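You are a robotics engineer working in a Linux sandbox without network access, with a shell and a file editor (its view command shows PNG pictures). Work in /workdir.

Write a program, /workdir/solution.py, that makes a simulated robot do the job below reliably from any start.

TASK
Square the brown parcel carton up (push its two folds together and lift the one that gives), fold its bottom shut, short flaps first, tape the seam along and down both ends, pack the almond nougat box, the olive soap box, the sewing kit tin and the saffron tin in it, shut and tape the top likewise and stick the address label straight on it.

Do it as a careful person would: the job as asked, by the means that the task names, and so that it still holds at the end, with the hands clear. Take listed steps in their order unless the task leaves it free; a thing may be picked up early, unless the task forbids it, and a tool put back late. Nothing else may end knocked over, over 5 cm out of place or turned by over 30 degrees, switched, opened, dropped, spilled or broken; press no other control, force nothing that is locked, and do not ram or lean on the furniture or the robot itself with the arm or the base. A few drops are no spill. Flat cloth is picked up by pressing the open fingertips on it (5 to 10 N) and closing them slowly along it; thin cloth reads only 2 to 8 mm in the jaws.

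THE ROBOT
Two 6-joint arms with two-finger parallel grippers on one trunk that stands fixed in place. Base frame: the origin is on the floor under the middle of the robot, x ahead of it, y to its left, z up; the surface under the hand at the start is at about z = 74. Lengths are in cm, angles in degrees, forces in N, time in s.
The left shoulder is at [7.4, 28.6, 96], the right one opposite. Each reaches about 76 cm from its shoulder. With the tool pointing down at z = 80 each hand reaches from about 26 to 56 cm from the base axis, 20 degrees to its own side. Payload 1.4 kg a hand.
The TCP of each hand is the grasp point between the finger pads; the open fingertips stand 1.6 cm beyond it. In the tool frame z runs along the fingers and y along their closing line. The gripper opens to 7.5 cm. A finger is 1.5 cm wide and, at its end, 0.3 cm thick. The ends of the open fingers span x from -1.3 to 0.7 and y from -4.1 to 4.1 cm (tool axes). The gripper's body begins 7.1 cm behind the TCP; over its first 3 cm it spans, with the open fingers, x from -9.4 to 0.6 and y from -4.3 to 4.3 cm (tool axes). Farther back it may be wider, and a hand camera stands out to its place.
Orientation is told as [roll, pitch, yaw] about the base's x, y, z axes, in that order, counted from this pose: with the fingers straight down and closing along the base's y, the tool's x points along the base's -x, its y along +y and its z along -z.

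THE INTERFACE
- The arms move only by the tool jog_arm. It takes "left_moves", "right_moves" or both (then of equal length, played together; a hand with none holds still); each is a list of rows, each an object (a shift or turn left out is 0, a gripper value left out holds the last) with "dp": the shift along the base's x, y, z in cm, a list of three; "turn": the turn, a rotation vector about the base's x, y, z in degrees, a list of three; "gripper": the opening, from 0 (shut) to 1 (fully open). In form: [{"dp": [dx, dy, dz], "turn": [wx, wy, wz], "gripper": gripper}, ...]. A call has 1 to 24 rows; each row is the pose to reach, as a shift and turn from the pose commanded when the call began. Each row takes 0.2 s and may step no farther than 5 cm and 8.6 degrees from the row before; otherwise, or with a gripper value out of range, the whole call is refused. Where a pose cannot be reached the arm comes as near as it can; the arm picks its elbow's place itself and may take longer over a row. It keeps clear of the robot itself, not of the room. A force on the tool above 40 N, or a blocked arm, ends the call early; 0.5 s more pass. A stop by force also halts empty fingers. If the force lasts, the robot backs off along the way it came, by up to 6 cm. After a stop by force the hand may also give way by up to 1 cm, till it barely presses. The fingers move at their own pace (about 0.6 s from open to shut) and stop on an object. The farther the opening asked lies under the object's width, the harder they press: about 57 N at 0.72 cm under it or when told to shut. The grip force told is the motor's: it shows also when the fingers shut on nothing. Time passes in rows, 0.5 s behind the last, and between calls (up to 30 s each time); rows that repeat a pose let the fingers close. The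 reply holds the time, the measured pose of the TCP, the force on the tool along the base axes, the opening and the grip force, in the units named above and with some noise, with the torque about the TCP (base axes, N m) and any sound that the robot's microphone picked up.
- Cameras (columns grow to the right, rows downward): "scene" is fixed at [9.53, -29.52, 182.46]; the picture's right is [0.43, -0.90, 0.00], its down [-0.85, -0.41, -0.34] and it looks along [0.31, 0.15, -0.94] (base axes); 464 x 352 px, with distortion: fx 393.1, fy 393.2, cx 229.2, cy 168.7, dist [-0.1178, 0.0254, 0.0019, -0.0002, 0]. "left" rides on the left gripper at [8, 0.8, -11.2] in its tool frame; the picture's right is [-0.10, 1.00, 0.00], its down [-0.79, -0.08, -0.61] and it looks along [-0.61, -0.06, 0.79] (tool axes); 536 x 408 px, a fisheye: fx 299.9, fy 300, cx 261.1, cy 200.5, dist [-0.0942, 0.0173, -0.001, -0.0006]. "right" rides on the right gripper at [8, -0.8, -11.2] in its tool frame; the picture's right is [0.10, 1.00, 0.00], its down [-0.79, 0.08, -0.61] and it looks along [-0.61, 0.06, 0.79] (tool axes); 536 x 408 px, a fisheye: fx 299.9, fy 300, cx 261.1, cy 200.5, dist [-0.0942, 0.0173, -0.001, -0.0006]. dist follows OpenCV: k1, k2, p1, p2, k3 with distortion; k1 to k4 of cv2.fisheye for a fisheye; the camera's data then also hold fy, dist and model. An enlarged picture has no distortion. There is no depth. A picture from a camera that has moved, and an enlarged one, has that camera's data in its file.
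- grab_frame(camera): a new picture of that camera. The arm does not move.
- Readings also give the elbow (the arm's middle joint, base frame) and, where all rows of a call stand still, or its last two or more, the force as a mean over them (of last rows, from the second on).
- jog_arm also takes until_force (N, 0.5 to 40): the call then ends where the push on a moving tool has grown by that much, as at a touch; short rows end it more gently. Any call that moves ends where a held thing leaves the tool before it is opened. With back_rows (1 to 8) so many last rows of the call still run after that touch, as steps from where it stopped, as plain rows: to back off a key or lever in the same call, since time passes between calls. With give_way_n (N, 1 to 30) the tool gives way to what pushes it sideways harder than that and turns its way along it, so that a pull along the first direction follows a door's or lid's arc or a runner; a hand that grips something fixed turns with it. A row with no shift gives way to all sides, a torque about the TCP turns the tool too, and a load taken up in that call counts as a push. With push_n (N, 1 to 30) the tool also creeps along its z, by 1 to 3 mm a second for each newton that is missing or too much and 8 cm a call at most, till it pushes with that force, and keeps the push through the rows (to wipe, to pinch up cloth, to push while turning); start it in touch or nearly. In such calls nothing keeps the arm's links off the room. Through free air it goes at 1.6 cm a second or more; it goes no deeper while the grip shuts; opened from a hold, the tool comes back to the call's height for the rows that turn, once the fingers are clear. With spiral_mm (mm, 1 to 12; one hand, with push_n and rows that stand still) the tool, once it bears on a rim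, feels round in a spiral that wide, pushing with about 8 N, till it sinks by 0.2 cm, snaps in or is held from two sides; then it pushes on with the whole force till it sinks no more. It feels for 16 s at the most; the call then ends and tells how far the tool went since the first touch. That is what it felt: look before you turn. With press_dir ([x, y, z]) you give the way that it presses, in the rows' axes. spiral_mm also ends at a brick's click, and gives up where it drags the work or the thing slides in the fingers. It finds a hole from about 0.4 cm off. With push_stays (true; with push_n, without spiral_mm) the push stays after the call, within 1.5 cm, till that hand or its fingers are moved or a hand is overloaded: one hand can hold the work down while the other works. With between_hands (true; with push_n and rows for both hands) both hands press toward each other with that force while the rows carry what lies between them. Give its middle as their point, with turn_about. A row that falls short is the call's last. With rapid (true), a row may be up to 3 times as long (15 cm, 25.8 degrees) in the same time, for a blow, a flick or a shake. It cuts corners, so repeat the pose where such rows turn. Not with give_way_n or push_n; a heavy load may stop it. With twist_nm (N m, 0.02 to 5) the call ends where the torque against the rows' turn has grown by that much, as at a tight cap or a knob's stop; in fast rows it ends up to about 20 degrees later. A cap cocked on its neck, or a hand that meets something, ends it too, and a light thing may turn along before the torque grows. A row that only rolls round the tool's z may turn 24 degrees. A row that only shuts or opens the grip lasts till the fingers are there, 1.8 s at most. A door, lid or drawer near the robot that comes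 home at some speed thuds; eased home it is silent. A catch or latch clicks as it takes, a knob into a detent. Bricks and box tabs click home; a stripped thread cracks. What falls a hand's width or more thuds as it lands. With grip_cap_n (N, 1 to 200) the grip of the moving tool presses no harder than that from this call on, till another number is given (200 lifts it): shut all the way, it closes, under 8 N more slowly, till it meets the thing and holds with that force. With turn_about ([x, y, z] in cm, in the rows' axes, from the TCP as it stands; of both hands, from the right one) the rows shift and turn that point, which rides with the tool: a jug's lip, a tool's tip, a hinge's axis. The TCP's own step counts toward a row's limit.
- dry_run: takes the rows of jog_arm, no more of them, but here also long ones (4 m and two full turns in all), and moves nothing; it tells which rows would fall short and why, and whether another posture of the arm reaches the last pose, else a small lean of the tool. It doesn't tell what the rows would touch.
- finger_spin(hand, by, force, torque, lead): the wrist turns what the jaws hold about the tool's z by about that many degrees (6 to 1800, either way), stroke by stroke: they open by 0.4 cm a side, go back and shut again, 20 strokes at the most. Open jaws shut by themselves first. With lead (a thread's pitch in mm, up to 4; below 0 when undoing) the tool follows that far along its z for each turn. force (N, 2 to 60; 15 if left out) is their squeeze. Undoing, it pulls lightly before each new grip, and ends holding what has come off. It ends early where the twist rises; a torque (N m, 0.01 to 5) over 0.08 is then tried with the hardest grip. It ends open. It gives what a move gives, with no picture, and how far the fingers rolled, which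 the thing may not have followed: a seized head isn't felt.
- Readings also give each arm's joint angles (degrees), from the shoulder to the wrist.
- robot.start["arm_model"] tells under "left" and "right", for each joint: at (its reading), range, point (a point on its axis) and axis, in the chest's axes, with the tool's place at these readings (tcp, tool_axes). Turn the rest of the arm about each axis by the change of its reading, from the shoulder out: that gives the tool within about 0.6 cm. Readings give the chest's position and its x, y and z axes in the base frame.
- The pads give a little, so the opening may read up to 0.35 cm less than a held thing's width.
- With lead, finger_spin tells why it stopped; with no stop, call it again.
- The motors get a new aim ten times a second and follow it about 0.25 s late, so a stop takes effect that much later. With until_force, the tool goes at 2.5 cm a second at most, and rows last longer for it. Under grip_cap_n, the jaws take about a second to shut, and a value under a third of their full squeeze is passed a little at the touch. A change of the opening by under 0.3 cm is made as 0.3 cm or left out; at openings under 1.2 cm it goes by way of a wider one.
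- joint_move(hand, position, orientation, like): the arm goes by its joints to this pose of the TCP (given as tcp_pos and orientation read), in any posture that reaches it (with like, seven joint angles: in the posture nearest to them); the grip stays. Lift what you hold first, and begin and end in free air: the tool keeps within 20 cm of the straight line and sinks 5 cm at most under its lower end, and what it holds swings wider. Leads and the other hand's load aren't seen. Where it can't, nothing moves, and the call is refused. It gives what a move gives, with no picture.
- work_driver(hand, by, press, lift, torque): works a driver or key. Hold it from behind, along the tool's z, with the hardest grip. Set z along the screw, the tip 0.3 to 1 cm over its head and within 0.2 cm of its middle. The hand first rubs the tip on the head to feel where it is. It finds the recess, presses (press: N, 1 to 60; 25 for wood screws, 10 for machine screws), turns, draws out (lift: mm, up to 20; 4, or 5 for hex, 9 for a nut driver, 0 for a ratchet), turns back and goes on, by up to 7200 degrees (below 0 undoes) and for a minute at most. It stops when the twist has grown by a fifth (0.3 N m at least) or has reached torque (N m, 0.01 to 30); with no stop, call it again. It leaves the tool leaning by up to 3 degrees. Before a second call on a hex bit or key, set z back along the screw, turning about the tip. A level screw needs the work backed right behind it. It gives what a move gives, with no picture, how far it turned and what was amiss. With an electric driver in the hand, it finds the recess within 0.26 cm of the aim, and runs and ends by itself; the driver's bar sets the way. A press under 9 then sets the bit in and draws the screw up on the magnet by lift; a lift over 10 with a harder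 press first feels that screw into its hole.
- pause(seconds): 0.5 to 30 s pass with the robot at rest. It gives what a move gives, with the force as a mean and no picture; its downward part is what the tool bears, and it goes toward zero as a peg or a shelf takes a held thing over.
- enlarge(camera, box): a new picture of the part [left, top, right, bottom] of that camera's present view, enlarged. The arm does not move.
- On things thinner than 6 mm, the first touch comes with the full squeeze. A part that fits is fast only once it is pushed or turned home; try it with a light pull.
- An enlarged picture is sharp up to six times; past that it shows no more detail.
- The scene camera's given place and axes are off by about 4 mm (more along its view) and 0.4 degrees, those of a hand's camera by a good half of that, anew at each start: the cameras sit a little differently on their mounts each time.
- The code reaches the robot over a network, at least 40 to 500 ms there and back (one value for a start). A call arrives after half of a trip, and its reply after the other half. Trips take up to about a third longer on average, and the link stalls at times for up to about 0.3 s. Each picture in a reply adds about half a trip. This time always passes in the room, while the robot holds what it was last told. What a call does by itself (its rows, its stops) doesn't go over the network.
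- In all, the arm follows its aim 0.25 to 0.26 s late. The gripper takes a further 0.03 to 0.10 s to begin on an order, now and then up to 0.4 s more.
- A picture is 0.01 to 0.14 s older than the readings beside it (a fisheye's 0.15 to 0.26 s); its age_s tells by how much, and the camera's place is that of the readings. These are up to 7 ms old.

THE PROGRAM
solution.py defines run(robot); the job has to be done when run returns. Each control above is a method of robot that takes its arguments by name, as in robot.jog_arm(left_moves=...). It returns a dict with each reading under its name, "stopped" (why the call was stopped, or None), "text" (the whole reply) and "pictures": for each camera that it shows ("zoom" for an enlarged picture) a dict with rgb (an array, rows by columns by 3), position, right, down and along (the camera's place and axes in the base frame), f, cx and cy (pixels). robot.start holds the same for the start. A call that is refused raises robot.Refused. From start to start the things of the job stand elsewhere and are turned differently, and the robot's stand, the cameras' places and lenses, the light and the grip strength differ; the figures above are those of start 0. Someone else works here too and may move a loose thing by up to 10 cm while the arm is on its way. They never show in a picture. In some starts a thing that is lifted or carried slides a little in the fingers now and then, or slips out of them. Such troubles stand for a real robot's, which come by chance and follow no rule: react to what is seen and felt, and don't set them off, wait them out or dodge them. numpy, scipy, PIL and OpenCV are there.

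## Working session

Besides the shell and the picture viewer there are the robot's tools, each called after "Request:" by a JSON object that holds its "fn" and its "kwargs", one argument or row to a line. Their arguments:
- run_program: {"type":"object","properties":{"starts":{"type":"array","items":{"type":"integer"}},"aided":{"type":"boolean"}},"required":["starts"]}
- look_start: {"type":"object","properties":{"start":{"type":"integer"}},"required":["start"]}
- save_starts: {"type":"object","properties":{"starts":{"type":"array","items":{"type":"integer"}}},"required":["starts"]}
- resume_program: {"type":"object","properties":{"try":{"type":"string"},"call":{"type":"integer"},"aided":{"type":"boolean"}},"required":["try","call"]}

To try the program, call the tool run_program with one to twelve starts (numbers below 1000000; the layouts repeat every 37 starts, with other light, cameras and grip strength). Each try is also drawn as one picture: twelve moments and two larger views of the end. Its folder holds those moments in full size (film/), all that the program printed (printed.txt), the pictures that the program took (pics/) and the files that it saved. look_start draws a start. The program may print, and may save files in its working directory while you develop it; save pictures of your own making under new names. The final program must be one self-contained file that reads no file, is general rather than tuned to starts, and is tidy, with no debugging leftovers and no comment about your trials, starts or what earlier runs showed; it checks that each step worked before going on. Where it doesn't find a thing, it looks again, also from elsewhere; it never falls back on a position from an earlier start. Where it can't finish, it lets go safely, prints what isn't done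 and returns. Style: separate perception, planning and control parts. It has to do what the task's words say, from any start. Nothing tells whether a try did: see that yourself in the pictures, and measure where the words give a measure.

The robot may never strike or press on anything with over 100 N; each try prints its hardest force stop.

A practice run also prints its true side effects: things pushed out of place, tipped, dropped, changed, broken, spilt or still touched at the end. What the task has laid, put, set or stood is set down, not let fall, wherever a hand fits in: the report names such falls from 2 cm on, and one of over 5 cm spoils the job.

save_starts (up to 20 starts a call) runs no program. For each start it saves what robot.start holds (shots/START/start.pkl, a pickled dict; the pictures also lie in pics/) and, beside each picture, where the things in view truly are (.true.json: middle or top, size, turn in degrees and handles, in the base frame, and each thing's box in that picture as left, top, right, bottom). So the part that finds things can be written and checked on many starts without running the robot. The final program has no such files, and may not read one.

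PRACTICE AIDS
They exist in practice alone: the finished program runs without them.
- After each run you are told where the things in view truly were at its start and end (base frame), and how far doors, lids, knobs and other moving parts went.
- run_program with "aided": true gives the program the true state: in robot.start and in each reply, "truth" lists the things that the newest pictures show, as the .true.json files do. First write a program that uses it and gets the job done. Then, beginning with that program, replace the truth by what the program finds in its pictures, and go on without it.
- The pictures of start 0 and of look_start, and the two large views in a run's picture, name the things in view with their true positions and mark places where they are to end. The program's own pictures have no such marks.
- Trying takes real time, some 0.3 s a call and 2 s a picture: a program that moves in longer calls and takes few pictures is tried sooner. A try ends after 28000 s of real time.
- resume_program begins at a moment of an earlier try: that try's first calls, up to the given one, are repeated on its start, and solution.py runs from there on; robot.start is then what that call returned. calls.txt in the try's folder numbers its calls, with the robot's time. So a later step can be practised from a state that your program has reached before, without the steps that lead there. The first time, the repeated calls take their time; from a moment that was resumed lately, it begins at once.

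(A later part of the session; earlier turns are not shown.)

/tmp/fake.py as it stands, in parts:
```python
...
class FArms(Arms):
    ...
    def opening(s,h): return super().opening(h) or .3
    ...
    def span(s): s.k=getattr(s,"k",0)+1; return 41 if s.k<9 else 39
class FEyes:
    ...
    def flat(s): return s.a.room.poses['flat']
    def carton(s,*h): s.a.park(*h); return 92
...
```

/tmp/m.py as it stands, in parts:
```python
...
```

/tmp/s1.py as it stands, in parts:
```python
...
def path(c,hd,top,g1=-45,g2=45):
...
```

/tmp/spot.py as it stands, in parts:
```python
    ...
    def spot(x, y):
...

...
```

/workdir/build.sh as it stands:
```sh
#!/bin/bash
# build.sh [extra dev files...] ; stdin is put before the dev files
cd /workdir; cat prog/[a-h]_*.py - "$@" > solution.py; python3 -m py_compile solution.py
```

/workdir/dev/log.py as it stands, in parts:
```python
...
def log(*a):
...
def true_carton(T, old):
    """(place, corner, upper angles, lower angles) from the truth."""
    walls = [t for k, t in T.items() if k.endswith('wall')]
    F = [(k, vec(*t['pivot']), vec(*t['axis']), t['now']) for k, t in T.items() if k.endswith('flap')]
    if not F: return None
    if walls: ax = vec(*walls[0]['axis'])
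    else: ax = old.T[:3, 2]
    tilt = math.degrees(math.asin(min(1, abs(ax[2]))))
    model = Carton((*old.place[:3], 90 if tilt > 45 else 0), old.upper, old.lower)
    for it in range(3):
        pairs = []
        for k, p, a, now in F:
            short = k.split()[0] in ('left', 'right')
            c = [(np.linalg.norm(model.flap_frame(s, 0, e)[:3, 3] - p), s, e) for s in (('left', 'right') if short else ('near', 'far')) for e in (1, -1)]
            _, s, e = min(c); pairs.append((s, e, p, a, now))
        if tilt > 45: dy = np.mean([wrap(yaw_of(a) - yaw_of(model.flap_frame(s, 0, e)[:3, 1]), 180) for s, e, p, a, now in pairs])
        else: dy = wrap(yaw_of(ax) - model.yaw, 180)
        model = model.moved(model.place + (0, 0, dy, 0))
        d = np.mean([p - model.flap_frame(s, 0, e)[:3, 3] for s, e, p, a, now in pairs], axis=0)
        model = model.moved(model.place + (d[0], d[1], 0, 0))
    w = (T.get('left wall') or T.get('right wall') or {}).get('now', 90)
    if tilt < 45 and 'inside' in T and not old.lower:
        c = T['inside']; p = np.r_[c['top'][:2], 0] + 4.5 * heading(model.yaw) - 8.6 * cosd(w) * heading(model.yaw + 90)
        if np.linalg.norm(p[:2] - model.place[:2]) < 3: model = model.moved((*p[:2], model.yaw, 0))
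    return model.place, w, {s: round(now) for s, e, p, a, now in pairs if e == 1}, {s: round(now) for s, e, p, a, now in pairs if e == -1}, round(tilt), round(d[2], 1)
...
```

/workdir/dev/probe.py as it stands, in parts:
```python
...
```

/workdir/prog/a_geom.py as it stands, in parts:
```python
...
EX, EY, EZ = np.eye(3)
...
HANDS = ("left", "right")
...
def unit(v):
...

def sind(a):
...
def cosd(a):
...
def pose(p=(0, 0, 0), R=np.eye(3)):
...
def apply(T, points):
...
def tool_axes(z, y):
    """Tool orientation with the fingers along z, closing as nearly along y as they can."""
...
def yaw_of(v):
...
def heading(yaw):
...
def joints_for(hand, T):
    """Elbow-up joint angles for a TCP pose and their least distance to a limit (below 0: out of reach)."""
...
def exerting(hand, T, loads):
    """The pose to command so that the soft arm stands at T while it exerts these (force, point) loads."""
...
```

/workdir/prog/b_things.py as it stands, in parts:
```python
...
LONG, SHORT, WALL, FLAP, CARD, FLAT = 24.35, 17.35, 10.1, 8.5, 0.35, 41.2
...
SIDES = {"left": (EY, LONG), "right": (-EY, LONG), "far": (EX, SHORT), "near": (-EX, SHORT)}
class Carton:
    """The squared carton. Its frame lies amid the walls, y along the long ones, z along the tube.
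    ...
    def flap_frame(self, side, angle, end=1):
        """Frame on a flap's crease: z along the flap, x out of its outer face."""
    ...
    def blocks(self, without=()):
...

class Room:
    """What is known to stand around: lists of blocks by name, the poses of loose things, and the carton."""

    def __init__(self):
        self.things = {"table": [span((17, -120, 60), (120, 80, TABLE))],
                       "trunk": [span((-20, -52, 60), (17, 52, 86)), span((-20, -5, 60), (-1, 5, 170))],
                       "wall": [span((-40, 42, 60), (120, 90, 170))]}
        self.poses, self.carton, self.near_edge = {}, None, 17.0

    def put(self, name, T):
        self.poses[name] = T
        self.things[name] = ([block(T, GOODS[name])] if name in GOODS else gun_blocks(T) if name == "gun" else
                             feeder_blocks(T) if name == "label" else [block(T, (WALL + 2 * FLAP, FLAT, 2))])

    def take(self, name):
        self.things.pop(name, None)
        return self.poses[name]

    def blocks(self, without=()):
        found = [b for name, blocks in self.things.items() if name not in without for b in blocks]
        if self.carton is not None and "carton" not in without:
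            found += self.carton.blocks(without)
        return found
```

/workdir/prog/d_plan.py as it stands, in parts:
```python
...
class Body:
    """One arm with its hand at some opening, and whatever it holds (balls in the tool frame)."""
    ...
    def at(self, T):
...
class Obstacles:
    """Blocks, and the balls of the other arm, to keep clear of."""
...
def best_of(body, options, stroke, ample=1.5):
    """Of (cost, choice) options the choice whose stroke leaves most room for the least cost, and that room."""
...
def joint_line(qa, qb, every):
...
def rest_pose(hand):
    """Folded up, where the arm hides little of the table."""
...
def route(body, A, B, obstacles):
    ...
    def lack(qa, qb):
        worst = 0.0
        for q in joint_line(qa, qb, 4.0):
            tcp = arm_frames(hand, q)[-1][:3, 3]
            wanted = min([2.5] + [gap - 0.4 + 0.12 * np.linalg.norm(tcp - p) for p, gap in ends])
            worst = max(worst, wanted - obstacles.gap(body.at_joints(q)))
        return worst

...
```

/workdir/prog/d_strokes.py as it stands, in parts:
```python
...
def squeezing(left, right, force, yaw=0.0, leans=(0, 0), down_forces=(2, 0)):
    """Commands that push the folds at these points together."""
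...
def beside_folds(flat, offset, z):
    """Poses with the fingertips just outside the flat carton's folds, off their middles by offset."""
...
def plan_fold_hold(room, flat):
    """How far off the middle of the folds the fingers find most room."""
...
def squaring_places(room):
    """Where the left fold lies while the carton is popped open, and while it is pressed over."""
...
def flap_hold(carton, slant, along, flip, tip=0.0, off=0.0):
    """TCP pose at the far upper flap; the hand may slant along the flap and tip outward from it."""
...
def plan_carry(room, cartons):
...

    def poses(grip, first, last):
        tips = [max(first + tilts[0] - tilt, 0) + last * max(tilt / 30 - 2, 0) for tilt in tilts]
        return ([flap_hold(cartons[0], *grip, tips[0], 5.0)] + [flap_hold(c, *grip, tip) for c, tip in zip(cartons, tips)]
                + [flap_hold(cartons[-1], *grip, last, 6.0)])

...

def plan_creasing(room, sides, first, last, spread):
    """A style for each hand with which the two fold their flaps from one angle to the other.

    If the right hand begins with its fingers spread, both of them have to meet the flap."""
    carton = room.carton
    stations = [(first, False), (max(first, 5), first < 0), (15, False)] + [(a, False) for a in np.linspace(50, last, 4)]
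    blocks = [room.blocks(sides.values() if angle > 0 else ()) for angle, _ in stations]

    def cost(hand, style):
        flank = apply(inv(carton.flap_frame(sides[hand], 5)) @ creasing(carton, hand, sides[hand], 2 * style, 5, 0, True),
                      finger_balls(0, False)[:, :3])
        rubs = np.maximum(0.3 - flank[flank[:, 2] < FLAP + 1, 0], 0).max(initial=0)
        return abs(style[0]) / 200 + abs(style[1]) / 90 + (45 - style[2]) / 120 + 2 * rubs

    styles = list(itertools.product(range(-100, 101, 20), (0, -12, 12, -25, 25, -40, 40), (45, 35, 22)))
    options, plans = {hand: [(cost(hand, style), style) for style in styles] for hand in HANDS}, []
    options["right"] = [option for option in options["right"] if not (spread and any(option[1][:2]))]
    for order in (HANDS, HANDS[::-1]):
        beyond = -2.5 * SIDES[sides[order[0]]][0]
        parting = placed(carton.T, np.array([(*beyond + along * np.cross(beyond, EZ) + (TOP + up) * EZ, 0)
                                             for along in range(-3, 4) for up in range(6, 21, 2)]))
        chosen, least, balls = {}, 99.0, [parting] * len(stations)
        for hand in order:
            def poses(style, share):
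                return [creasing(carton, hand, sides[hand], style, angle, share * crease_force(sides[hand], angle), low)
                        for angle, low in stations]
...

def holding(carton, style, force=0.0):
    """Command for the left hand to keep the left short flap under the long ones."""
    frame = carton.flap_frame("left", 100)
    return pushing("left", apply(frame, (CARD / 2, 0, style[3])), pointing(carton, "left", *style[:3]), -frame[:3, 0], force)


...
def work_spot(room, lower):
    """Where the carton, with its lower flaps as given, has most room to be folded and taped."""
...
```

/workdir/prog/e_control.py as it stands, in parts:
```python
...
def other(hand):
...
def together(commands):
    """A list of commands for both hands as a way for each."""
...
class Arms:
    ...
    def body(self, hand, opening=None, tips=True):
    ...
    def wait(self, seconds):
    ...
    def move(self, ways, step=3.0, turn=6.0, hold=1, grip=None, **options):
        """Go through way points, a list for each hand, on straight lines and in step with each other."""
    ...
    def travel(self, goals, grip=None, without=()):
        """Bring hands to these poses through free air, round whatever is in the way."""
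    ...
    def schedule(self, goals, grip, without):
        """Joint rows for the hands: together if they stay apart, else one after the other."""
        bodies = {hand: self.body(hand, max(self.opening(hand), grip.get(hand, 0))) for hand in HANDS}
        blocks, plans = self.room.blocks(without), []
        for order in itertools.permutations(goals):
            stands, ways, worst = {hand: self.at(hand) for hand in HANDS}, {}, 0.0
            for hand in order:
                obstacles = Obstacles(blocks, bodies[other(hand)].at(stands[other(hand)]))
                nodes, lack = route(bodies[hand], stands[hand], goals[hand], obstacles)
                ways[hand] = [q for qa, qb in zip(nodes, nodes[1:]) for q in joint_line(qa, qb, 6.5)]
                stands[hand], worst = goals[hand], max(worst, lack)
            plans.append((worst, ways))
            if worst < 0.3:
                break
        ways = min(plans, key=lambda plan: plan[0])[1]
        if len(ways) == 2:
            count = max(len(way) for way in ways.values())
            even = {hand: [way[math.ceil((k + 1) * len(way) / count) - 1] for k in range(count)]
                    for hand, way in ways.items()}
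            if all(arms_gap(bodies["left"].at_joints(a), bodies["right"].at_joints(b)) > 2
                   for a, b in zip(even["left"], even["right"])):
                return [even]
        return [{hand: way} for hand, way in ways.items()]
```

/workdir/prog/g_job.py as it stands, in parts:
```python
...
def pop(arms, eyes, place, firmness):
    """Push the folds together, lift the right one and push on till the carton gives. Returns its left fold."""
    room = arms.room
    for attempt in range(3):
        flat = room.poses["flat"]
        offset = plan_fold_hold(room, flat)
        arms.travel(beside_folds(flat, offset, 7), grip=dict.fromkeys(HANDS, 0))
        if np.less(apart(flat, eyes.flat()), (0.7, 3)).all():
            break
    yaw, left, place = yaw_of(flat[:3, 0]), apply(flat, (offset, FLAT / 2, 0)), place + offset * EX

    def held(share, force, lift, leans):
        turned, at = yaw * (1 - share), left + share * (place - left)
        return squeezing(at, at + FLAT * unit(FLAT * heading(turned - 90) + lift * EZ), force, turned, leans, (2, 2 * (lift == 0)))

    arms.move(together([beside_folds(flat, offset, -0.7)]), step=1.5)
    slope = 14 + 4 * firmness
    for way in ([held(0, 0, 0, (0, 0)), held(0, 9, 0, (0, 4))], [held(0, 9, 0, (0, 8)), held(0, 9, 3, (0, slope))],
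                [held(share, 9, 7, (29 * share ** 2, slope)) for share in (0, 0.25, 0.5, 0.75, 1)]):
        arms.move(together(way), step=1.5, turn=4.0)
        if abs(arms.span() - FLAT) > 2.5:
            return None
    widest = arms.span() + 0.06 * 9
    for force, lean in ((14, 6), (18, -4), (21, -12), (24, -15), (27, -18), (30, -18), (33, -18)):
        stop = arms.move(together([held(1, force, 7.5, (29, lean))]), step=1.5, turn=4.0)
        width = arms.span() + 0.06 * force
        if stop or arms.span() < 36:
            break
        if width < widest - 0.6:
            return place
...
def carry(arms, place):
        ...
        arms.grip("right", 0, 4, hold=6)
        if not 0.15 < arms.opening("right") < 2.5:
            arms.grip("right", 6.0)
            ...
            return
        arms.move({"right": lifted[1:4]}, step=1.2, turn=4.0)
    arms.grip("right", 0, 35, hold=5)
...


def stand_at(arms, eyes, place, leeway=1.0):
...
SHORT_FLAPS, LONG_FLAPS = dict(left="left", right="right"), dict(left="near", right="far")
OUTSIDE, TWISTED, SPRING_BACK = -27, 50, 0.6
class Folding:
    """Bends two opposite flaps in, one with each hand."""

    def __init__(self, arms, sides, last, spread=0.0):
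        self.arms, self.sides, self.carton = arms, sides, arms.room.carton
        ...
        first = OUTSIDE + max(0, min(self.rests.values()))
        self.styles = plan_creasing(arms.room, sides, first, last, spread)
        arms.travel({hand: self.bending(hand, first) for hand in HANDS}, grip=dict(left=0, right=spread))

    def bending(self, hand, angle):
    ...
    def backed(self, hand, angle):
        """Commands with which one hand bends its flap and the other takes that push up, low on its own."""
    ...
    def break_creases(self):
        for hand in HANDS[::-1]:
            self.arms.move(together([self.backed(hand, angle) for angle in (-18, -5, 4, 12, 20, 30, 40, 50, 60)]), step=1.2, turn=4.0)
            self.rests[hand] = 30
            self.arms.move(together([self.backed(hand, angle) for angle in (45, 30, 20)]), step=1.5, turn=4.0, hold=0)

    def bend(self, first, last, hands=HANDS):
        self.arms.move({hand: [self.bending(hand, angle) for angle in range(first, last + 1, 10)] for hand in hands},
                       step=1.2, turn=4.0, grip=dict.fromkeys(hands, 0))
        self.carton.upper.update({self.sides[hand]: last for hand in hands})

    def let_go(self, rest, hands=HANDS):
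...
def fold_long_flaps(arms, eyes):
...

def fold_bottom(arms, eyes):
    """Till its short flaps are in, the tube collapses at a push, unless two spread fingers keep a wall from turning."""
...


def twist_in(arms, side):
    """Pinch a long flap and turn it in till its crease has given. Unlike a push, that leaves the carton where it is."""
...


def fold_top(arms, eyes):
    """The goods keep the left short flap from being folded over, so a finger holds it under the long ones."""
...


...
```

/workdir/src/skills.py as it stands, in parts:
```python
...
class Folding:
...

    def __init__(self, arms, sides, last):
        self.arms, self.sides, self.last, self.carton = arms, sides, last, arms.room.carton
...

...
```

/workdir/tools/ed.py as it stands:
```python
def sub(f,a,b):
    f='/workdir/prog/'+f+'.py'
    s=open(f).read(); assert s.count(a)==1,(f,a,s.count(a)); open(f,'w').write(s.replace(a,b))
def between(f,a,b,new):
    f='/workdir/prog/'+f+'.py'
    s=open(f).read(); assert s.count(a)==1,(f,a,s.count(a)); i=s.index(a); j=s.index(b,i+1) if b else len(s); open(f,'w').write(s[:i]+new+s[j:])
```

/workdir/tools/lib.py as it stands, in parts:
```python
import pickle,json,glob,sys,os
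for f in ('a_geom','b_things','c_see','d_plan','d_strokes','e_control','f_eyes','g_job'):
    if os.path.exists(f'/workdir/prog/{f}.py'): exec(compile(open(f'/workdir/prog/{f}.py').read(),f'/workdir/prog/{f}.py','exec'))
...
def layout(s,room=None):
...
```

View /workdir/v/m.png

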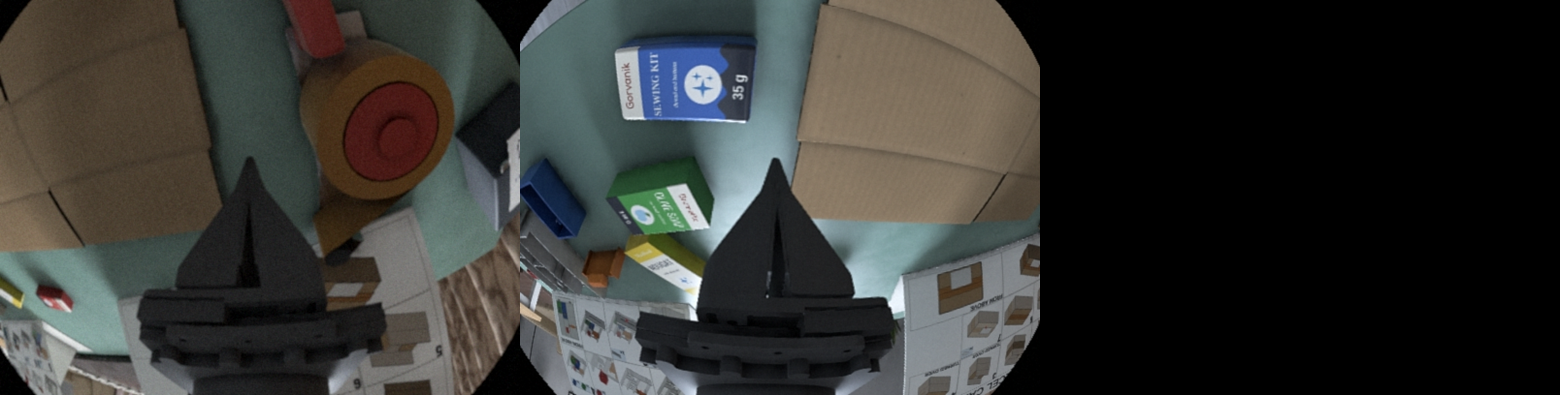

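```bash
cd /workdir; python3 tools/m.py 131_start4 3 520 012_scene 016_scene 018_scene; python3 - <<'EOF'
exec(open('/tmp/lib.py').read())
for s in range(37):
    r=layout(s); f=r.poses['flat']; a,b=squaring_places(r); off=plan_fold_hold(r,f)
    l=apply(f,(0,FLAT/2,0)); g=r.poses['gun']
    print(s,'flat',f[:2,3].round(),round(yaw_of(f[:3,0])),'leftfold',l[:2].round(),'off',off,'->',a[:2],b[1],'gun',g[:2,3].round(),'edge',round(r.near_edge))
EOF
```

```text
['012_scene.png', '016_scene.png', '018_scene.png']
0 flat [38. -5.] 15 leftfold [33. 15.] off 0 -> [43. 10.] 11.0 gun [45. 27.] edge 21
1 flat [ 39. -10.] 3 leftfold [38. 11.] off 3 -> [43.  6.] 6.0 gun [47. 22.] edge 25
2 flat [41.  6.] 0 leftfold [41. 27.] off 0 -> [43. 20.] 14.0 gun [44. 36.] edge 21
3 flat [49.  2.] 24 leftfold [41. 21.] off 0 -> [43. 16.] 12.0 gun [55. 32.] edge 31
4 flat [ 32. -15.] -16 leftfold [38.  5.] off 3 -> [41. -2.] -2.0 gun [40. 15.] edge 17
5 flat [46. -2.] -5 leftfold [47. 19.] off 0 -> [43. 15.] 12.0 gun [51. 30.] edge 27
6 flat [52. -9.] 11 leftfold [48. 11.] off 0 -> [43.  6.] 5.0 gun [48. 22.] edge 26
7 flat [46. -4.] 0 leftfold [46. 17.] off 0 -> [43. 11.] 11.0 gun [49. 26.] edge 27
8 flat [ 45. -11.] -8 leftfold [48.  9.] off 0 -> [43.  2.] 3.0 gun [55. 18.] edge 31
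9 flat [ 44. -10.] 4 leftfold [43. 10.] off 1.5 -> [43.  3.] 4.0 gun [48. 20.] edge 26
10 flat [50.  1.] 0 leftfold [50. 22.] off 0 -> [43. 16.] 12.0 gun [42. 32.] edge 21
11 flat [ 43. -15.] -6 leftfold [45.  6.] off 1.5 -> [43.  0.] 1.0 gun [47. 16.] edge 21
12 flat [45. -9.] 7 leftfold [43. 11.] off 0 -> [43.  4.] 4.0 gun [45. 21.] edge 21
13 flat [41.  1.] 5 leftfold [39. 22.] off 0 -> [42. 14.] 12.0 gun [41. 31.] edge 20
14 flat [38.  7.] -4 leftfold [39. 27.] off 0 -> [42. 20.] 15.0 gun [45. 37.] edge 21
15 flat [40. -7.] 23 leftfold [32. 12.] off 0 -> [43.  5.] 6.0 gun [43. 22.] edge 19
16 flat [40. -3.] -19 leftfold [47. 17.] off 3 -> [38. 16.] 12.0 gun [46. 31.] edge 21
17 flat [ 49. -13.] 11 leftfold [45.  7.] off 0 -> [42.  4.] 8.0 gun [60. 19.] edge 36
18 flat [36.  1.] 0 leftfold [36. 22.] off 0 -> [43. 14.] 12.0 gun [39. 32.] edge 16
19 flat [37.  0.] -2 leftfold [38. 21.] off 1.5 -> [41. 15.] 12.0 gun [40. 31.] edge 16
20 flat [38.  1.] 1 leftfold [38. 22.] off 0 -> [42. 16.] 12.0 gun [43. 31.] edge 21
21 flat [37. -4.] 5 leftfold [35. 17.] off 0 -> [43. 10.] 11.0 gun [52. 26.] edge 26
22 flat [39. -8.] 8 leftfold [36. 12.] off 0 -> [41.  5.] 6.0 gun [36. 22.] edge 17
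23 flat [51. -1.] 0 leftfold [51. 20.] off 0 -> [43. 13.] 12.0 gun [52. 27.] edge 26
24 flat [33.  1.] 2 leftfold [32. 22.] off 0 -> [43. 14.] 12.0 gun [46. 31.] edge 17
25 flat [33. -8.] 4 leftfold [32. 12.] off 0 -> [43.  8.] 9.0 gun [43. 26.] edge 21
26 flat [45. -9.] -18 leftfold [52. 11.] off 1.5 -> [43.  5.] 6.0 gun [41. 22.] edge 21
27 flat [41. -9.] 0 leftfold [41. 12.] off 0 -> [43.  4.] 5.0 gun [44. 22.] edge 21
28 flat [46. -6.] 3 leftfold [45. 15.] off 0 -> [43. 12.] 12.0 gun [54. 27.] edge 31
29 flat [ 40. -13.] 13 leftfold [36.  7.] off 3 -> [43. -1.] 0.0 gun [46. 16.] edge 21
30 flat [51. -4.] 0 leftfold [51. 17.] off 0 -> [43. 11.] 12.0 gun [54. 26.] edge 31
31 flat [ 52. -16.] -14 leftfold [57.  4.] off 0 -> [43.  1.] 2.0 gun [52. 16.] edge 27
32 flat [41. -3.] -3 leftfold [42. 17.] off 0 -> [43.  9.] 10.0 gun [45. 26.] edge 21
33 flat [36.  1.] 0 leftfold [36. 22.] off 0 -> [43. 14.] 12.0 gun [39. 32.] edge 16
34 flat [34. -2.] -1 leftfold [34. 19.] off -3 -> [43.  9.] 11.0 gun [38. 27.] edge 18
35 flat [48.  3.] -19 leftfold [54. 23.] off 0 -> [43. 18.] 12.0 gun [66. 38.] edge 30
36 flat [ 38. -14.] 27 leftfold [29.  4.] off 1.5 -> [43. -1.] -1.0 gun [46. 16.] edge 21
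```

View /workdir/v/m.png

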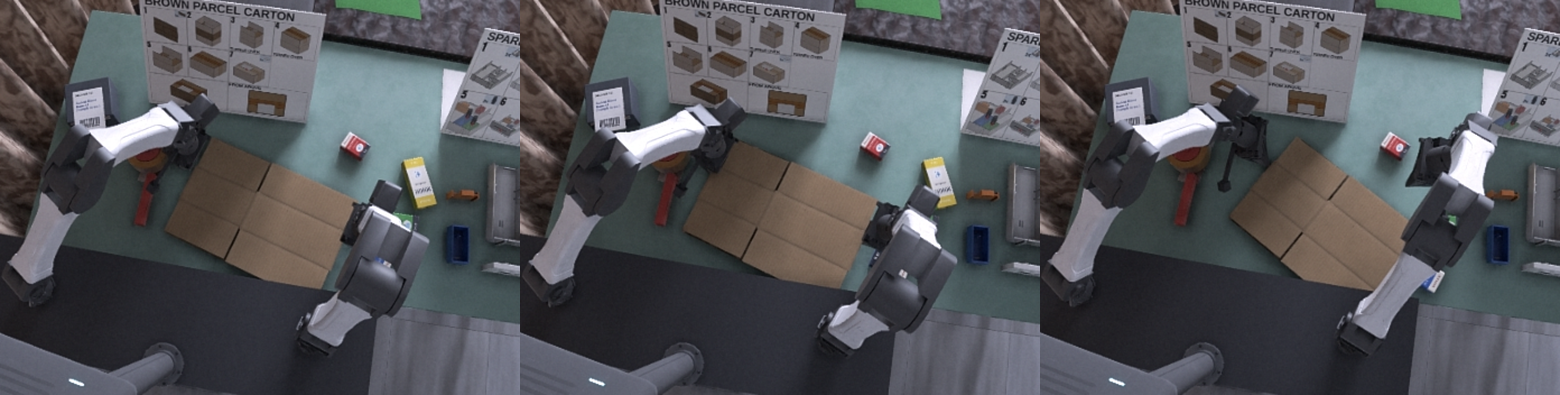

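```bash
cd /workdir; export OMP_NUM_THREADS=1 OPENBLAS_NUM_THREADS=1; cat > /tmp/t2.py <<'EOF'
exec(open('/tmp/lib.py').read())
def twisting(carton, hand, side, grip, angle, torque=0.0, off=0.0):
    slant, along, lever, flip = grip
    frame = carton.flap_frame(side, angle)
    out, on, up = frame[:3, :3].T
    T = pose(frame[:3, 3] + along * on + lever * up, tool_axes(sind(slant) * on - cosd(slant) * up, flip * out)) @ pose((0, 0, -off))
    return exerting(hand, T, [(torque * out, frame[:3, 3]), (-torque * out, frame[:3, 3] + up)])
for s in map(int,sys.argv[1:]):
    room=layout(s); room.take('flat'); spot=work_spot(room,0); room.carton=Carton(spot); line=f'{s} {spot[:3]}'
    for side in ('right','left'):
        for hand in HANDS:
            ob=Obstacles(room.blocks((side,)),Body(other(hand)).at(rest_pose(other(hand))))
            opts=[(abs(sl)/200+abs(al)/20+(6.5-le)/6,(sl,al,le,f)) for sl in range(-60,61,10) for al in (0,-3,3,-6,6) for le in (6.5,5.5) for f in (1,-1)]
            g,m=best_of(Body(hand,2.0),opts,lambda g:[(twisting(room.carton,hand,side,g,a,t,off=o),ob) for a,t,o in ((0,0,6),(0,0,0),(30,0,0),(50,0,0),(50,45,0),(30,0,6))],2.5)
            line+=f' | {side[0]}flap {hand[0]} {g} {m:.1f}'
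    print(line,flush=True)
EOF
(python3 /tmp/t2.py 0 4 7 8 9 10 15 17 > /tmp/o1 & python3 /tmp/t2.py 2 22 29 31 35 36 14 16 > /tmp/o2; wait); cat /tmp/o1 /tmp/o2
```

```text
0 [ 42.   2. -46.] | rflap l (20, -3, 6.5, -1) 0.7 | rflap r (60, 6, 5.5, 1) -10.1 | lflap l (-30, 3, 6.5, 1) 0.3 | lflap r (-50, -6, 5.5, -1) -19.4
4 [ 42.  -2. -46.] | rflap l (20, -3, 6.5, -1) 0.7 | rflap r (60, 6, 5.5, 1) -7.3 | lflap l (-30, 3, 6.5, 1) 0.3 | lflap r (-60, -6, 5.5, -1) -14.3
7 [ 42.   2. -46.] | rflap l (20, -3, 6.5, -1) 0.7 | rflap r (60, 6, 5.5, 1) -10.1 | lflap l (-30, 3, 6.5, 1) 0.3 | lflap r (-50, -6, 5.5, -1) -19.4
8 [ 43.  -6. -55.] | rflap l (30, -3, 6.5, -1) 0.2 | rflap r (60, 6, 5.5, 1) -7.7 | lflap l (-30, 3, 6.5, 1) 0.3 | lflap r (-50, -6, 5.5, -1) -14.1
9 [ 42.  -3. -55.] | rflap l (20, -3, 6.5, -1) 0.7 | rflap r (-60, -6, 5.5, -1) -8.2 | lflap l (-30, 3, 6.5, 1) 0.3 | lflap r (50, 6, 5.5, 1) -15.4
10 [ 42.   2. -46.] | rflap l (20, -3, 6.5, -1) 0.7 | rflap r (60, 6, 5.5, 1) -10.1 | lflap l (-30, 3, 6.5, 1) 0.3 | lflap r (-50, -6, 5.5, -1) -19.4
15 [ 43.   0. -49.] | rflap l (20, -3, 6.5, -1) 0.7 | rflap r (60, 6, 5.5, 1) -9.8 | lflap l (-30, 3, 6.5, 1) 0.3 | lflap r (-50, -6, 5.5, -1) -18.8
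17 [ 47.  -5. -49.] | rflap l (30, -3, 6.5, -1) 0.2 | rflap r (60, 6, 5.5, 1) -7.4 | lflap l (-30, 3, 5.5, 1) -0.3 | lflap r (-60, -6, 5.5, -1) -15.5
2 [ 42.   2. -46.] | rflap l (20, -3, 6.5, -1) 0.7 | rflap r (60, 6, 5.5, 1) -10.1 | lflap l (-30, 3, 6.5, 1) 0.3 | lflap r (-50, -6, 5.5, -1) -19.4
22 [ 40.   0. -43.] | rflap l (20, -3, 6.5, -1) 0.7 | rflap r (60, 6, 5.5, 1) -7.3 | lflap l (-20, 3, 6.5, 1) 0.7 | lflap r (-60, -6, 5.5, -1) -14.2
29 [ 44.  -5. -52.] | rflap l (30, -3, 6.5, -1) 0.2 | rflap r (60, 6, 5.5, 1) -7.7 | lflap l (-30, 3, 6.5, 1) 0.3 | lflap r (-50, -6, 5.5, -1) -14.8
31 [ 42.  -7. -58.] | rflap l (30, -3, 6.5, -1) 0.2 | rflap r (-60, -6, 5.5, -1) -7.4 | lflap l (-30, 3, 6.5, 1) 0.1 | lflap r (50, 6, 5.5, 1) -12.9
35 [ 43.   2. -46.] | rflap l (20, -3, 6.5, -1) 0.7 | rflap r (60, 6, 5.5, 1) -10.5 | lflap l (-30, 3, 6.5, 1) 0.3 | lflap r (-50, -6, 5.5, -1) -20.1
36 [ 43.  -7. -55.] | rflap l (30, -3, 6.5, -1) 0.2 | rflap r (60, 6, 5.5, 1) -7.2 | lflap l (-30, 3, 6.5, 1) 0.1 | lflap r (-50, -6, 5.5, -1) -13.0
14 [ 41.   4. -46.] | rflap l (20, -3, 6.5, -1) 0.7 | rflap r (-60, -6, 5.5, -1) -11.5 | lflap l (-20, 3, 6.5, 1) 0.7 | lflap r (50, 6, 5.5, 1) -21.2
16 [ 42.   2. -46.] | rflap l (20, -3, 6.5, -1) 0.7 | rflap r (60, 6, 5.5, 1) -10.1 | lflap l (-30, 3, 6.5, 1) 0.3 | lflap r (-50, -6, 5.5, -1) -19.4
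```

```bash
cd /workdir; export OMP_NUM_THREADS=1 OPENBLAS_NUM_THREADS=1; cat > /tmp/t3.py <<'EOF'
exec(open('/tmp/t2.py').read().split('for s in map')[0])
for s,place in ((0,None),(17,None),(0,(42,2,0,90)),(0,(42,2,-18,90))):
    room=layout(s); room.take('flat'); spot=work_spot(room,0) if place is None else place; room.carton=Carton(spot); print(s,spot)
    for side,sg in (('right',1),('left',-1)):
      hand='left' if place is None or side=='left' else 'right'
      for f in (1,-1):
        for sl,al in ((5,0),(15,0),(15,-4),(25,-4),(25,-6.5),(35,-6.5)):
            g=(sg*sl,sg*al,6.5,f*sg); b=Body(hand,2.0); L=f'  {side} {hand} {g}'
            R=[]
            for a,t,o in ((0,0,4),(0,0,0),(35,0,0),(50,0,0),(50,45,0)):
                T=twisting(room.carton,hand,side,g,a,t,off=o); q,sp=joints_for(hand,T); R.append(sp); L+=f' | {sp:.0f} {why(b,q,room,(side,)) if a and not t else ""}'
            if min(R)>-3: print(L)
EOF
python3 /tmp/t3.py
```

```text
0 [ 42.   2. -46.  90.]
  right left (15, -4, 6.5, -1) | 8  | 17  | 21 2.1 c10[0,4,-7] | 20 0.9 c10[1,0,-12] | 19 
  right left (25, -4, 6.5, -1) | 25  | 33  | 40 0.8 c10[-1,3,-9] | 36 0.2 c10[-1,3,-9] | 33 
  right left (25, -6.5, 6.5, -1) | 26  | 34  | 41 -0.1 c10[1,3,-4] | 35 -1.0 c10[-1,3,-9] | 33 
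  right left (35, -6.5, 6.5, -1) | 41  | 49  | 52 0.0 c10[-2,4,-7] | 36 -0.8 c10[-4,3,-9] | 34 
  left left (-25, 4, 6.5, 1) | 18  | 26  | 53 0.8 c10[-1,-3,-9] | 45 0.2 c10[-1,-3,-9] | 43 
  left left (-25, 6.5, 6.5, 1) | 21  | 28  | 54 -0.1 c10[1,-3,-4] | 45 -1.0 c10[-1,-3,-9] | 43 
  left left (-35, 6.5, 6.5, 1) | 36  | 43  | 53 0.0 c10[-2,-4,-7] | 44 -0.8 c10[-4,-3,-9] | 44 
17 [ 47.  -5. -49.  90.]
  right left (25, -4, 6.5, -1) | 10  | 14  | 22 0.8 c10[-1,3,-9] | 24 0.2 c10[-1,3,-9] | 24 
  right left (25, -6.5, 6.5, -1) | 20  | 27  | 33 -0.1 c10[1,3,-4] | 35 -1.0 c10[-1,3,-9] | 34 
  right left (35, -6.5, 6.5, -1) | 39  | 45  | 53 0.0 c10[-2,4,-7] | 37 -0.8 c10[-4,3,-9] | 35 
  left left (-25, 6.5, 6.5, 1) | -2  | 4  | 46 -0.1 c10[1,-3,-4] | 46 -1.0 c10[-1,-3,-9] | 44 
  left left (-35, 6.5, 6.5, 1) | 25  | 27  | 65 0.0 c10[-2,-4,-7] | 52 -0.8 c10[-4,-3,-9] | 50 
0 (42, 2, 0, 90)
  left left (-35, 6.5, 6.5, 1) | 34  | 43  | 16 0.0 c10[-2,-4,-7] | -1 -0.8 c10[-4,-3,-9] | -3 
0 (42, 2, -18, 90)
  left left (-15, 4, 6.5, 1) | 11  | 20  | 9 2.1 c10[0,-4,-7] | -1 0.9 c10[1,0,-12] | -2 
  left left (-25, 4, 6.5, 1) | 27  | 34  | 27 0.8 c10[-1,-3,-9] | 19 0.2 c10[-1,-3,-9] | 18 
  left left (-25, 6.5, 6.5, 1) | 27  | 35  | 27 -0.1 c10[1,-3,-4] | 19 -1.0 c10[-1,-3,-9] | 18 
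  left left (-35, 6.5, 6.5, 1) | 41  | 49  | 44 0.0 c10[-2,-4,-7] | 31 -0.8 c10[-4,-3,-9] | 29 
```

```bash
cd /workdir; export OMP_NUM_THREADS=1 OPENBLAS_NUM_THREADS=1; cat > /tmp/e1.py <<'EOF'
import sys; sys.path.insert(0,'/workdir/tools')
from ed import *
sub('d_plan','wanted = min([2.5]','wanted = min([3.5]')
sub('e_control','for q in joint_line(qa, qb, 6.5)]','for q in joint_line(qa, qb, 6.5) + [qb]][:-1]')
sub('d_strokes','flap_hold(cartons[0], *grip, tips[0], 5.0)','flap_hold(cartons[0], *grip, tips[0], 6.5)')
between('d_strokes','def twisting(','def holding(','''def twisting(carton, hand, side, grip, angle, torque=0.0, off=0.0):
    """Command to pinch a flap and turn it in. The grip is (slant, along, lever, flip)."""
    slant, along, lever, flip = grip
    frame = carton.flap_frame(side, angle)
    out, on, up = frame[:3, :3].T
    T = pose(apply(frame, (0, along, lever)), tool_axes(sind(slant) * on - cosd(slant) * up, flip * out)) @ pose((0, 0, -off))
    return exerting(hand, T, [(torque * out, frame[:3, 3]), (-torque * out, frame[:3, 3] + up), (-torque / 20 * EZ, frame[:3, 3])])


def plan_twisting(room, hand, side, last, balls):
    """The grip on a flap that keeps the hand clear of the room and of the other arm."""
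    obstacles = Obstacles(room.blocks((side,)), balls)
    width = LONG + SHORT - SIDES[side][1]
    options = [(abs(slant) / 200 + abs(share) / 3 + abs(6.5 - lever) / 3, (slant, share * width, lever, flip))
               for slant in (*range(-90, -39, 10), *range(-35, 36, 5), *range(40, 91, 10))
               for share in (0, -0.12, 0.12, -0.24, 0.24, -0.35, 0.35) for lever in (7, 6, 5) for flip in (1, -1)]
    return best_of(Body(hand, 2.0), options, lambda grip: [
        (twisting(room.carton, hand, side, grip, angle, off=off), obstacles)
        for angle, off in ((0, 5), (0, 0), (30, 0), (last, 0), (0.6 * last, 5))], 2.0)[0]


''')
sub('d_strokes','def plan_creasing(room, sides, first, last, spread):','def plan_creasing(room, sides, first, last):')
sub('d_strokes','''fold their flaps from one angle to the other.

    If the right hand begins with its fingers spread, both of them have to meet the flap."""''','''fold their flaps from one angle to the other."""''')
sub('d_strokes','''    options["right"] = [option for option in options["right"] if not (spread and any(option[1][:2]))]\n''','')
sub('d_strokes','(max(first, 5), first < 0), (15, False)]','(max(first, 5), first < 10), (15, False)]')
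between('g_job','    yaw, left, place = yaw_of(flat','    widest = arms.span()','''    yaw, left, place = yaw_of(flat[:3, 0]), apply(flat, (offset, FLAT / 2, 0)), place + offset * EX
    clear = left + max(TRUNK_FRONT + 2 - apply(flat, (-WALL / 2 - FLAP, -FLAT / 2, 0))[0], 0) * flat[:3, 0]

    def held(share, force, lift, leans, first=clear):
        turned, at = yaw * (1 - share), first + share * (place - first)
        return squeezing(at, at + FLAT * unit(FLAT * heading(turned - 90) + lift * EZ), force, turned, leans, (2, 2 * (lift == 0)))

    arms.move(together([beside_folds(flat, offset, -0.7)]), step=1.5)
    slope = 14 + 4 * firmness
    for way in ([held(0, 0, 0, (0, 0), left), held(0, 9, 0, (0, 4), left)], [held(0, 9, 0, (0, 8)), held(0, 9, 3, (0, slope))],
                [held(share, 9, 7, (29 * share ** 2, slope)) for share in (0, 0.25, 0.5, 0.75, 1)]):
        arms.move(together(way), step=1.5, turn=4.0)
        if abs(arms.span() - FLAT) > 2.5:
            return None
''')
sub('b_things','span((-20, -52, 60), (17, 52, 86))','span((-20, -52, 60), (TRUNK_FRONT, 52, 86))')
sub('b_things','class Room:','TRUNK_FRONT = 17.0\n\n\nclass Room:')
sub('g_job','if not 0.15 < arms.opening("right") < 2.5:','if arms.opening("right") < 0.15:')
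sub('g_job','sides, last, spread=0.0):','sides, last):')
sub('g_job','''first, last, spread)
        arms.travel({hand: self.bending(hand, first) for hand in HANDS}, grip=dict(left=0, right=spread))''','''first, last)
        arms.travel({hand: self.bending(hand, first) for hand in HANDS}, grip=dict.fromkeys(HANDS, 0))''')
sub('g_job','''            self.arms.move(together([self.backed(hand, angle) for angle in (-18, -5, 4, 12, 20, 30, 40, 50, 60)]), step=1.2, turn=4.0)
''','''            angles = [angle for angle in (-18, -5, 4, 12, 20, 30, 40, 50, 60) if angle > self.rests[hand] - 16]
            self.arms.move(together([self.backed(hand, angle) for angle in angles]), step=1.2, turn=4.0)
''')
sub('g_job','step=1.2, turn=4.0, grip=dict.fromkeys(hands, 0))','step=1.2, turn=4.0)')
between('g_job','def fold_bottom(','def fold_top(','''def twist_in(arms, hand, side, last):
    """Pinch a flap and turn it in till its crease has given. Unlike a push, that neither shifts nor flattens the carton."""
    carton, torque = arms.room.carton, 2.25 * (LONG + SHORT - SIDES[side][1])
    grip = plan_twisting(arms.room, hand, side, last, arms.body(other(hand)).at(arms.at(other(hand))))
    arms.travel({hand: twisting(carton, hand, side, grip, 0, off=6)}, grip={hand: 4.0})
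    arms.move({hand: [twisting(carton, hand, side, grip, 0)]}, step=1.5)
    arms.grip(hand, 0, 200, hold=4)
    arms.move({hand: [twisting(carton, hand, side, grip, angle, torque) for angle in np.linspace(10, last, 5)]}, step=1.2, turn=4.0, hold=8)
    carton.upper[side] = round(SPRING_BACK * last)
    arms.move({hand: [twisting(carton, hand, side, grip, carton.upper[side])]}, step=1.2, turn=4.0)
    arms.grip(hand, 2.5)
    arms.move({hand: [twisting(carton, hand, side, grip, carton.upper[side], off=6)]})


def fold_bottom(arms, eyes):
    spot = work_spot(arms.room, 0)
    stand_at(arms, eyes, spot)
    for side in ("right", "left"):
        twist_in(arms, "left", side, 45)
        eyes.carton()
    folding = Folding(arms, SHORT_FLAPS, 140)
    folding.break_creases()
    folding.bend(20, 140)
    arms.wait(8)
    folding.let_go(95)
    eyes.carton()
    stand_at(arms, eyes, spot)
    fold_long_flaps(arms, eyes)


''')
sub('g_job','        twist_in(arms, side)','        twist_in(arms, "right", side, TWISTED)')
EOF
python3 /tmp/e1.py; python3 - <<'EOF'
s=open('/workdir/dev/log.py').read()
s=s.replace("    if not F: return None\n","    if not F: return old.place, 90, {}, {}, -1, 0\n")
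open('/workdir/dev/log.py','w').write(s)
EOF
cat /tmp/fake.py | head -70
```

```text
exec(open('/tmp/lib.py').read())
import inspect,time
class Fake:
    def __init__(s,n): s.start=start_of(n); s.t=0; s.o=dict(left=7.5,right=7.5)
    def jog_arm(s,left_moves=None,right_moves=None,**k):
        a=s.arms; out={'stopped':None,'heard':'rip'}; rows={}
        for h,m in (('left',left_moves),('right',right_moves)):
            if m:
                A=a.aim[h]; rows[h]=[pose(A[:3,3]+r['dp'],from_rotvec(r['turn'])@A[:3,:3]) for r in m]; s.o[h]=m[-1].get('gripper',s.o[h]/7.5)*7.5
                T=rows[h][-1]; out.update({h+'_tcp_pos':T[:3,3],h+'_orientation':Rotation.from_matrix(T[:3,:3]@TOOL_DOWN).as_euler('xyz',degrees=True),h+'_opening':s.o[h]})
        n=len(next(iter(rows.values()))); s.t+=.2*n+.8
        st=[f.function for f in inspect.stack(0)]; free='travel' in st
        ph='/'.join([f for f in st[::-1] if f not in ('<module>','dry','jog_arm','call','play','move','grip','<lambda>','true_up','run','__init__')][-2:])
        for i in sorted({*range(0,n,3),n-1}):
            B={}
            for h in HANDS:
                T=rows[h][i] if h in rows else a.aim[h]; q,sp=joints_for(h,T); body=Body(h,s.o[h],a.held[h] if free else None,tips=free); B[h]=body.at_joints(q)
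                if h not in rows: continue
                if sp<-1.9:
                    lim=np.minimum(q-JOINT_LOW,JOINT_HIGH-q); s.note(ph,h[0]+'j',sp,f"{sp:.0f} j{np.argmin(lim)+1 if lim.min()<=sp+1e-6 else 'R'}")
                wo=('flat',) if free else ('carton','flat','table',*GOODS,'gun','label') if any(f in st for f in ('pack','take_gun','return_gun')) else ('carton','flat','table')
                g=Obstacles(a.room.blocks(wo)).gap(B[h])
                if g<-.5: s.note(ph,h[0]+'o',g,why(body,q,a.room,wo))
            g=arms_gap(B['left'],B['right'])
            if g<-.7: s.note(ph,'arms',g,f'{g:.1f}')
        return out
    def note(s,ph,k,v,txt):
        if v<s.notes.get((ph,k),(0,))[0]: s.notes[ph,k]=(v,txt)
    def pause(s,seconds): s.t+=seconds; return {}
class FArms(Arms):
    def holds(s,h,w): return True
    def opening(s,h): return super().opening(h) or .3
    def bearing(s,h,T,loads=()): return T if not loads else super().bearing(h,T,loads)
    def span(s): s.k=getattr(s,"k",0)+1; return 41 if s.k<9 else 39
class FEyes:
    def __init__(s,a,n): s.a=a; s.n=n
    def survey(s): layout(s.n,s.a.room); s.a.park()
    def flat(s): return s.a.room.poses['flat']
    def carton(s,*h): s.a.park(*h); return 92
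    def close_look(s,h,n): return s.a.room.poses[n]
    def sight_gun(s,g): return 1
    def grip_on_gun(s,v,g): return g
    def aim_label(s,p): return p
    def tape(s): pass
def dry(n):
    r=Fake(n); a=FArms(r,Room()); r.arms=a; e=FEyes(a,n); t=time.process_time(); o=f'== {n}'
    for i,(what,step) in enumerate(STEPS):
        r.notes={}; step(a,e)
        if i in (2,4): o+=f' spot{a.room.carton.place[:3].astype(int).tolist()}'.replace(', ',',')
        o+=''.join(f' | {i}:{ph} {k} {v[1]}' for (ph,k),v in r.notes.items())
    print(o,f'| t{r.t:.0f} cpu{time.process_time()-t:.0f}',flush=True)
if __name__=='__main__':
    for n in sys.argv[1:]: dry(int(n))
```

```bash
cd /workdir; export OMP_NUM_THREADS=1 OPENBLAS_NUM_THREADS=1; (python3 /tmp/fake.py 4 7 17 > /tmp/o1 2>&1 & python3 /tmp/fake.py 9 22 31 > /tmp/o2 2>&1; wait); cut -c1-420 /tmp/o1 /tmp/o2; echo "LAST=2; PROBE=('break_creases','twist_in')" | ./build.sh dev/log.py dev/layouts.py dev/truth_eyes.py dev/probe.py
```

```text
== 4 spot[42,-2,-46] spot[42,0,-37] | 10:tape_seam/roll lo -1.7 wall[-4,0,-17] | 10:line_up/roll lo -2.2 wall[-4,0,-17] | 10:tape_seam/roll arms -1.3 | 10:line_up/roll arms -1.7 | t943 cpu45
== 7 spot[42,2,-46] spot[42,2,-49] | t946 cpu39
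== 17 spot[47,-5,-49] spot[47,-5,-52] | t934 cpu52
== 9 spot[42,-3,-55] spot[42,-3,-55] | t937 cpu41
== 22 | 1:square_up lo -0.6 gun[-9,4,-7] spot[40,0,-43] spot[40,1,-46] | t927 cpu37
== 31 spot[42,-7,-58] spot[42,-7,-61] | t942 cpu49
```

```bash
cd /workdir; echo "PROBE=('break_creases','twist_in')" | ./build.sh dev/log.py dev/layouts.py dev/truth_eyes.py dev/probe.py
```

```text
(no output)
```

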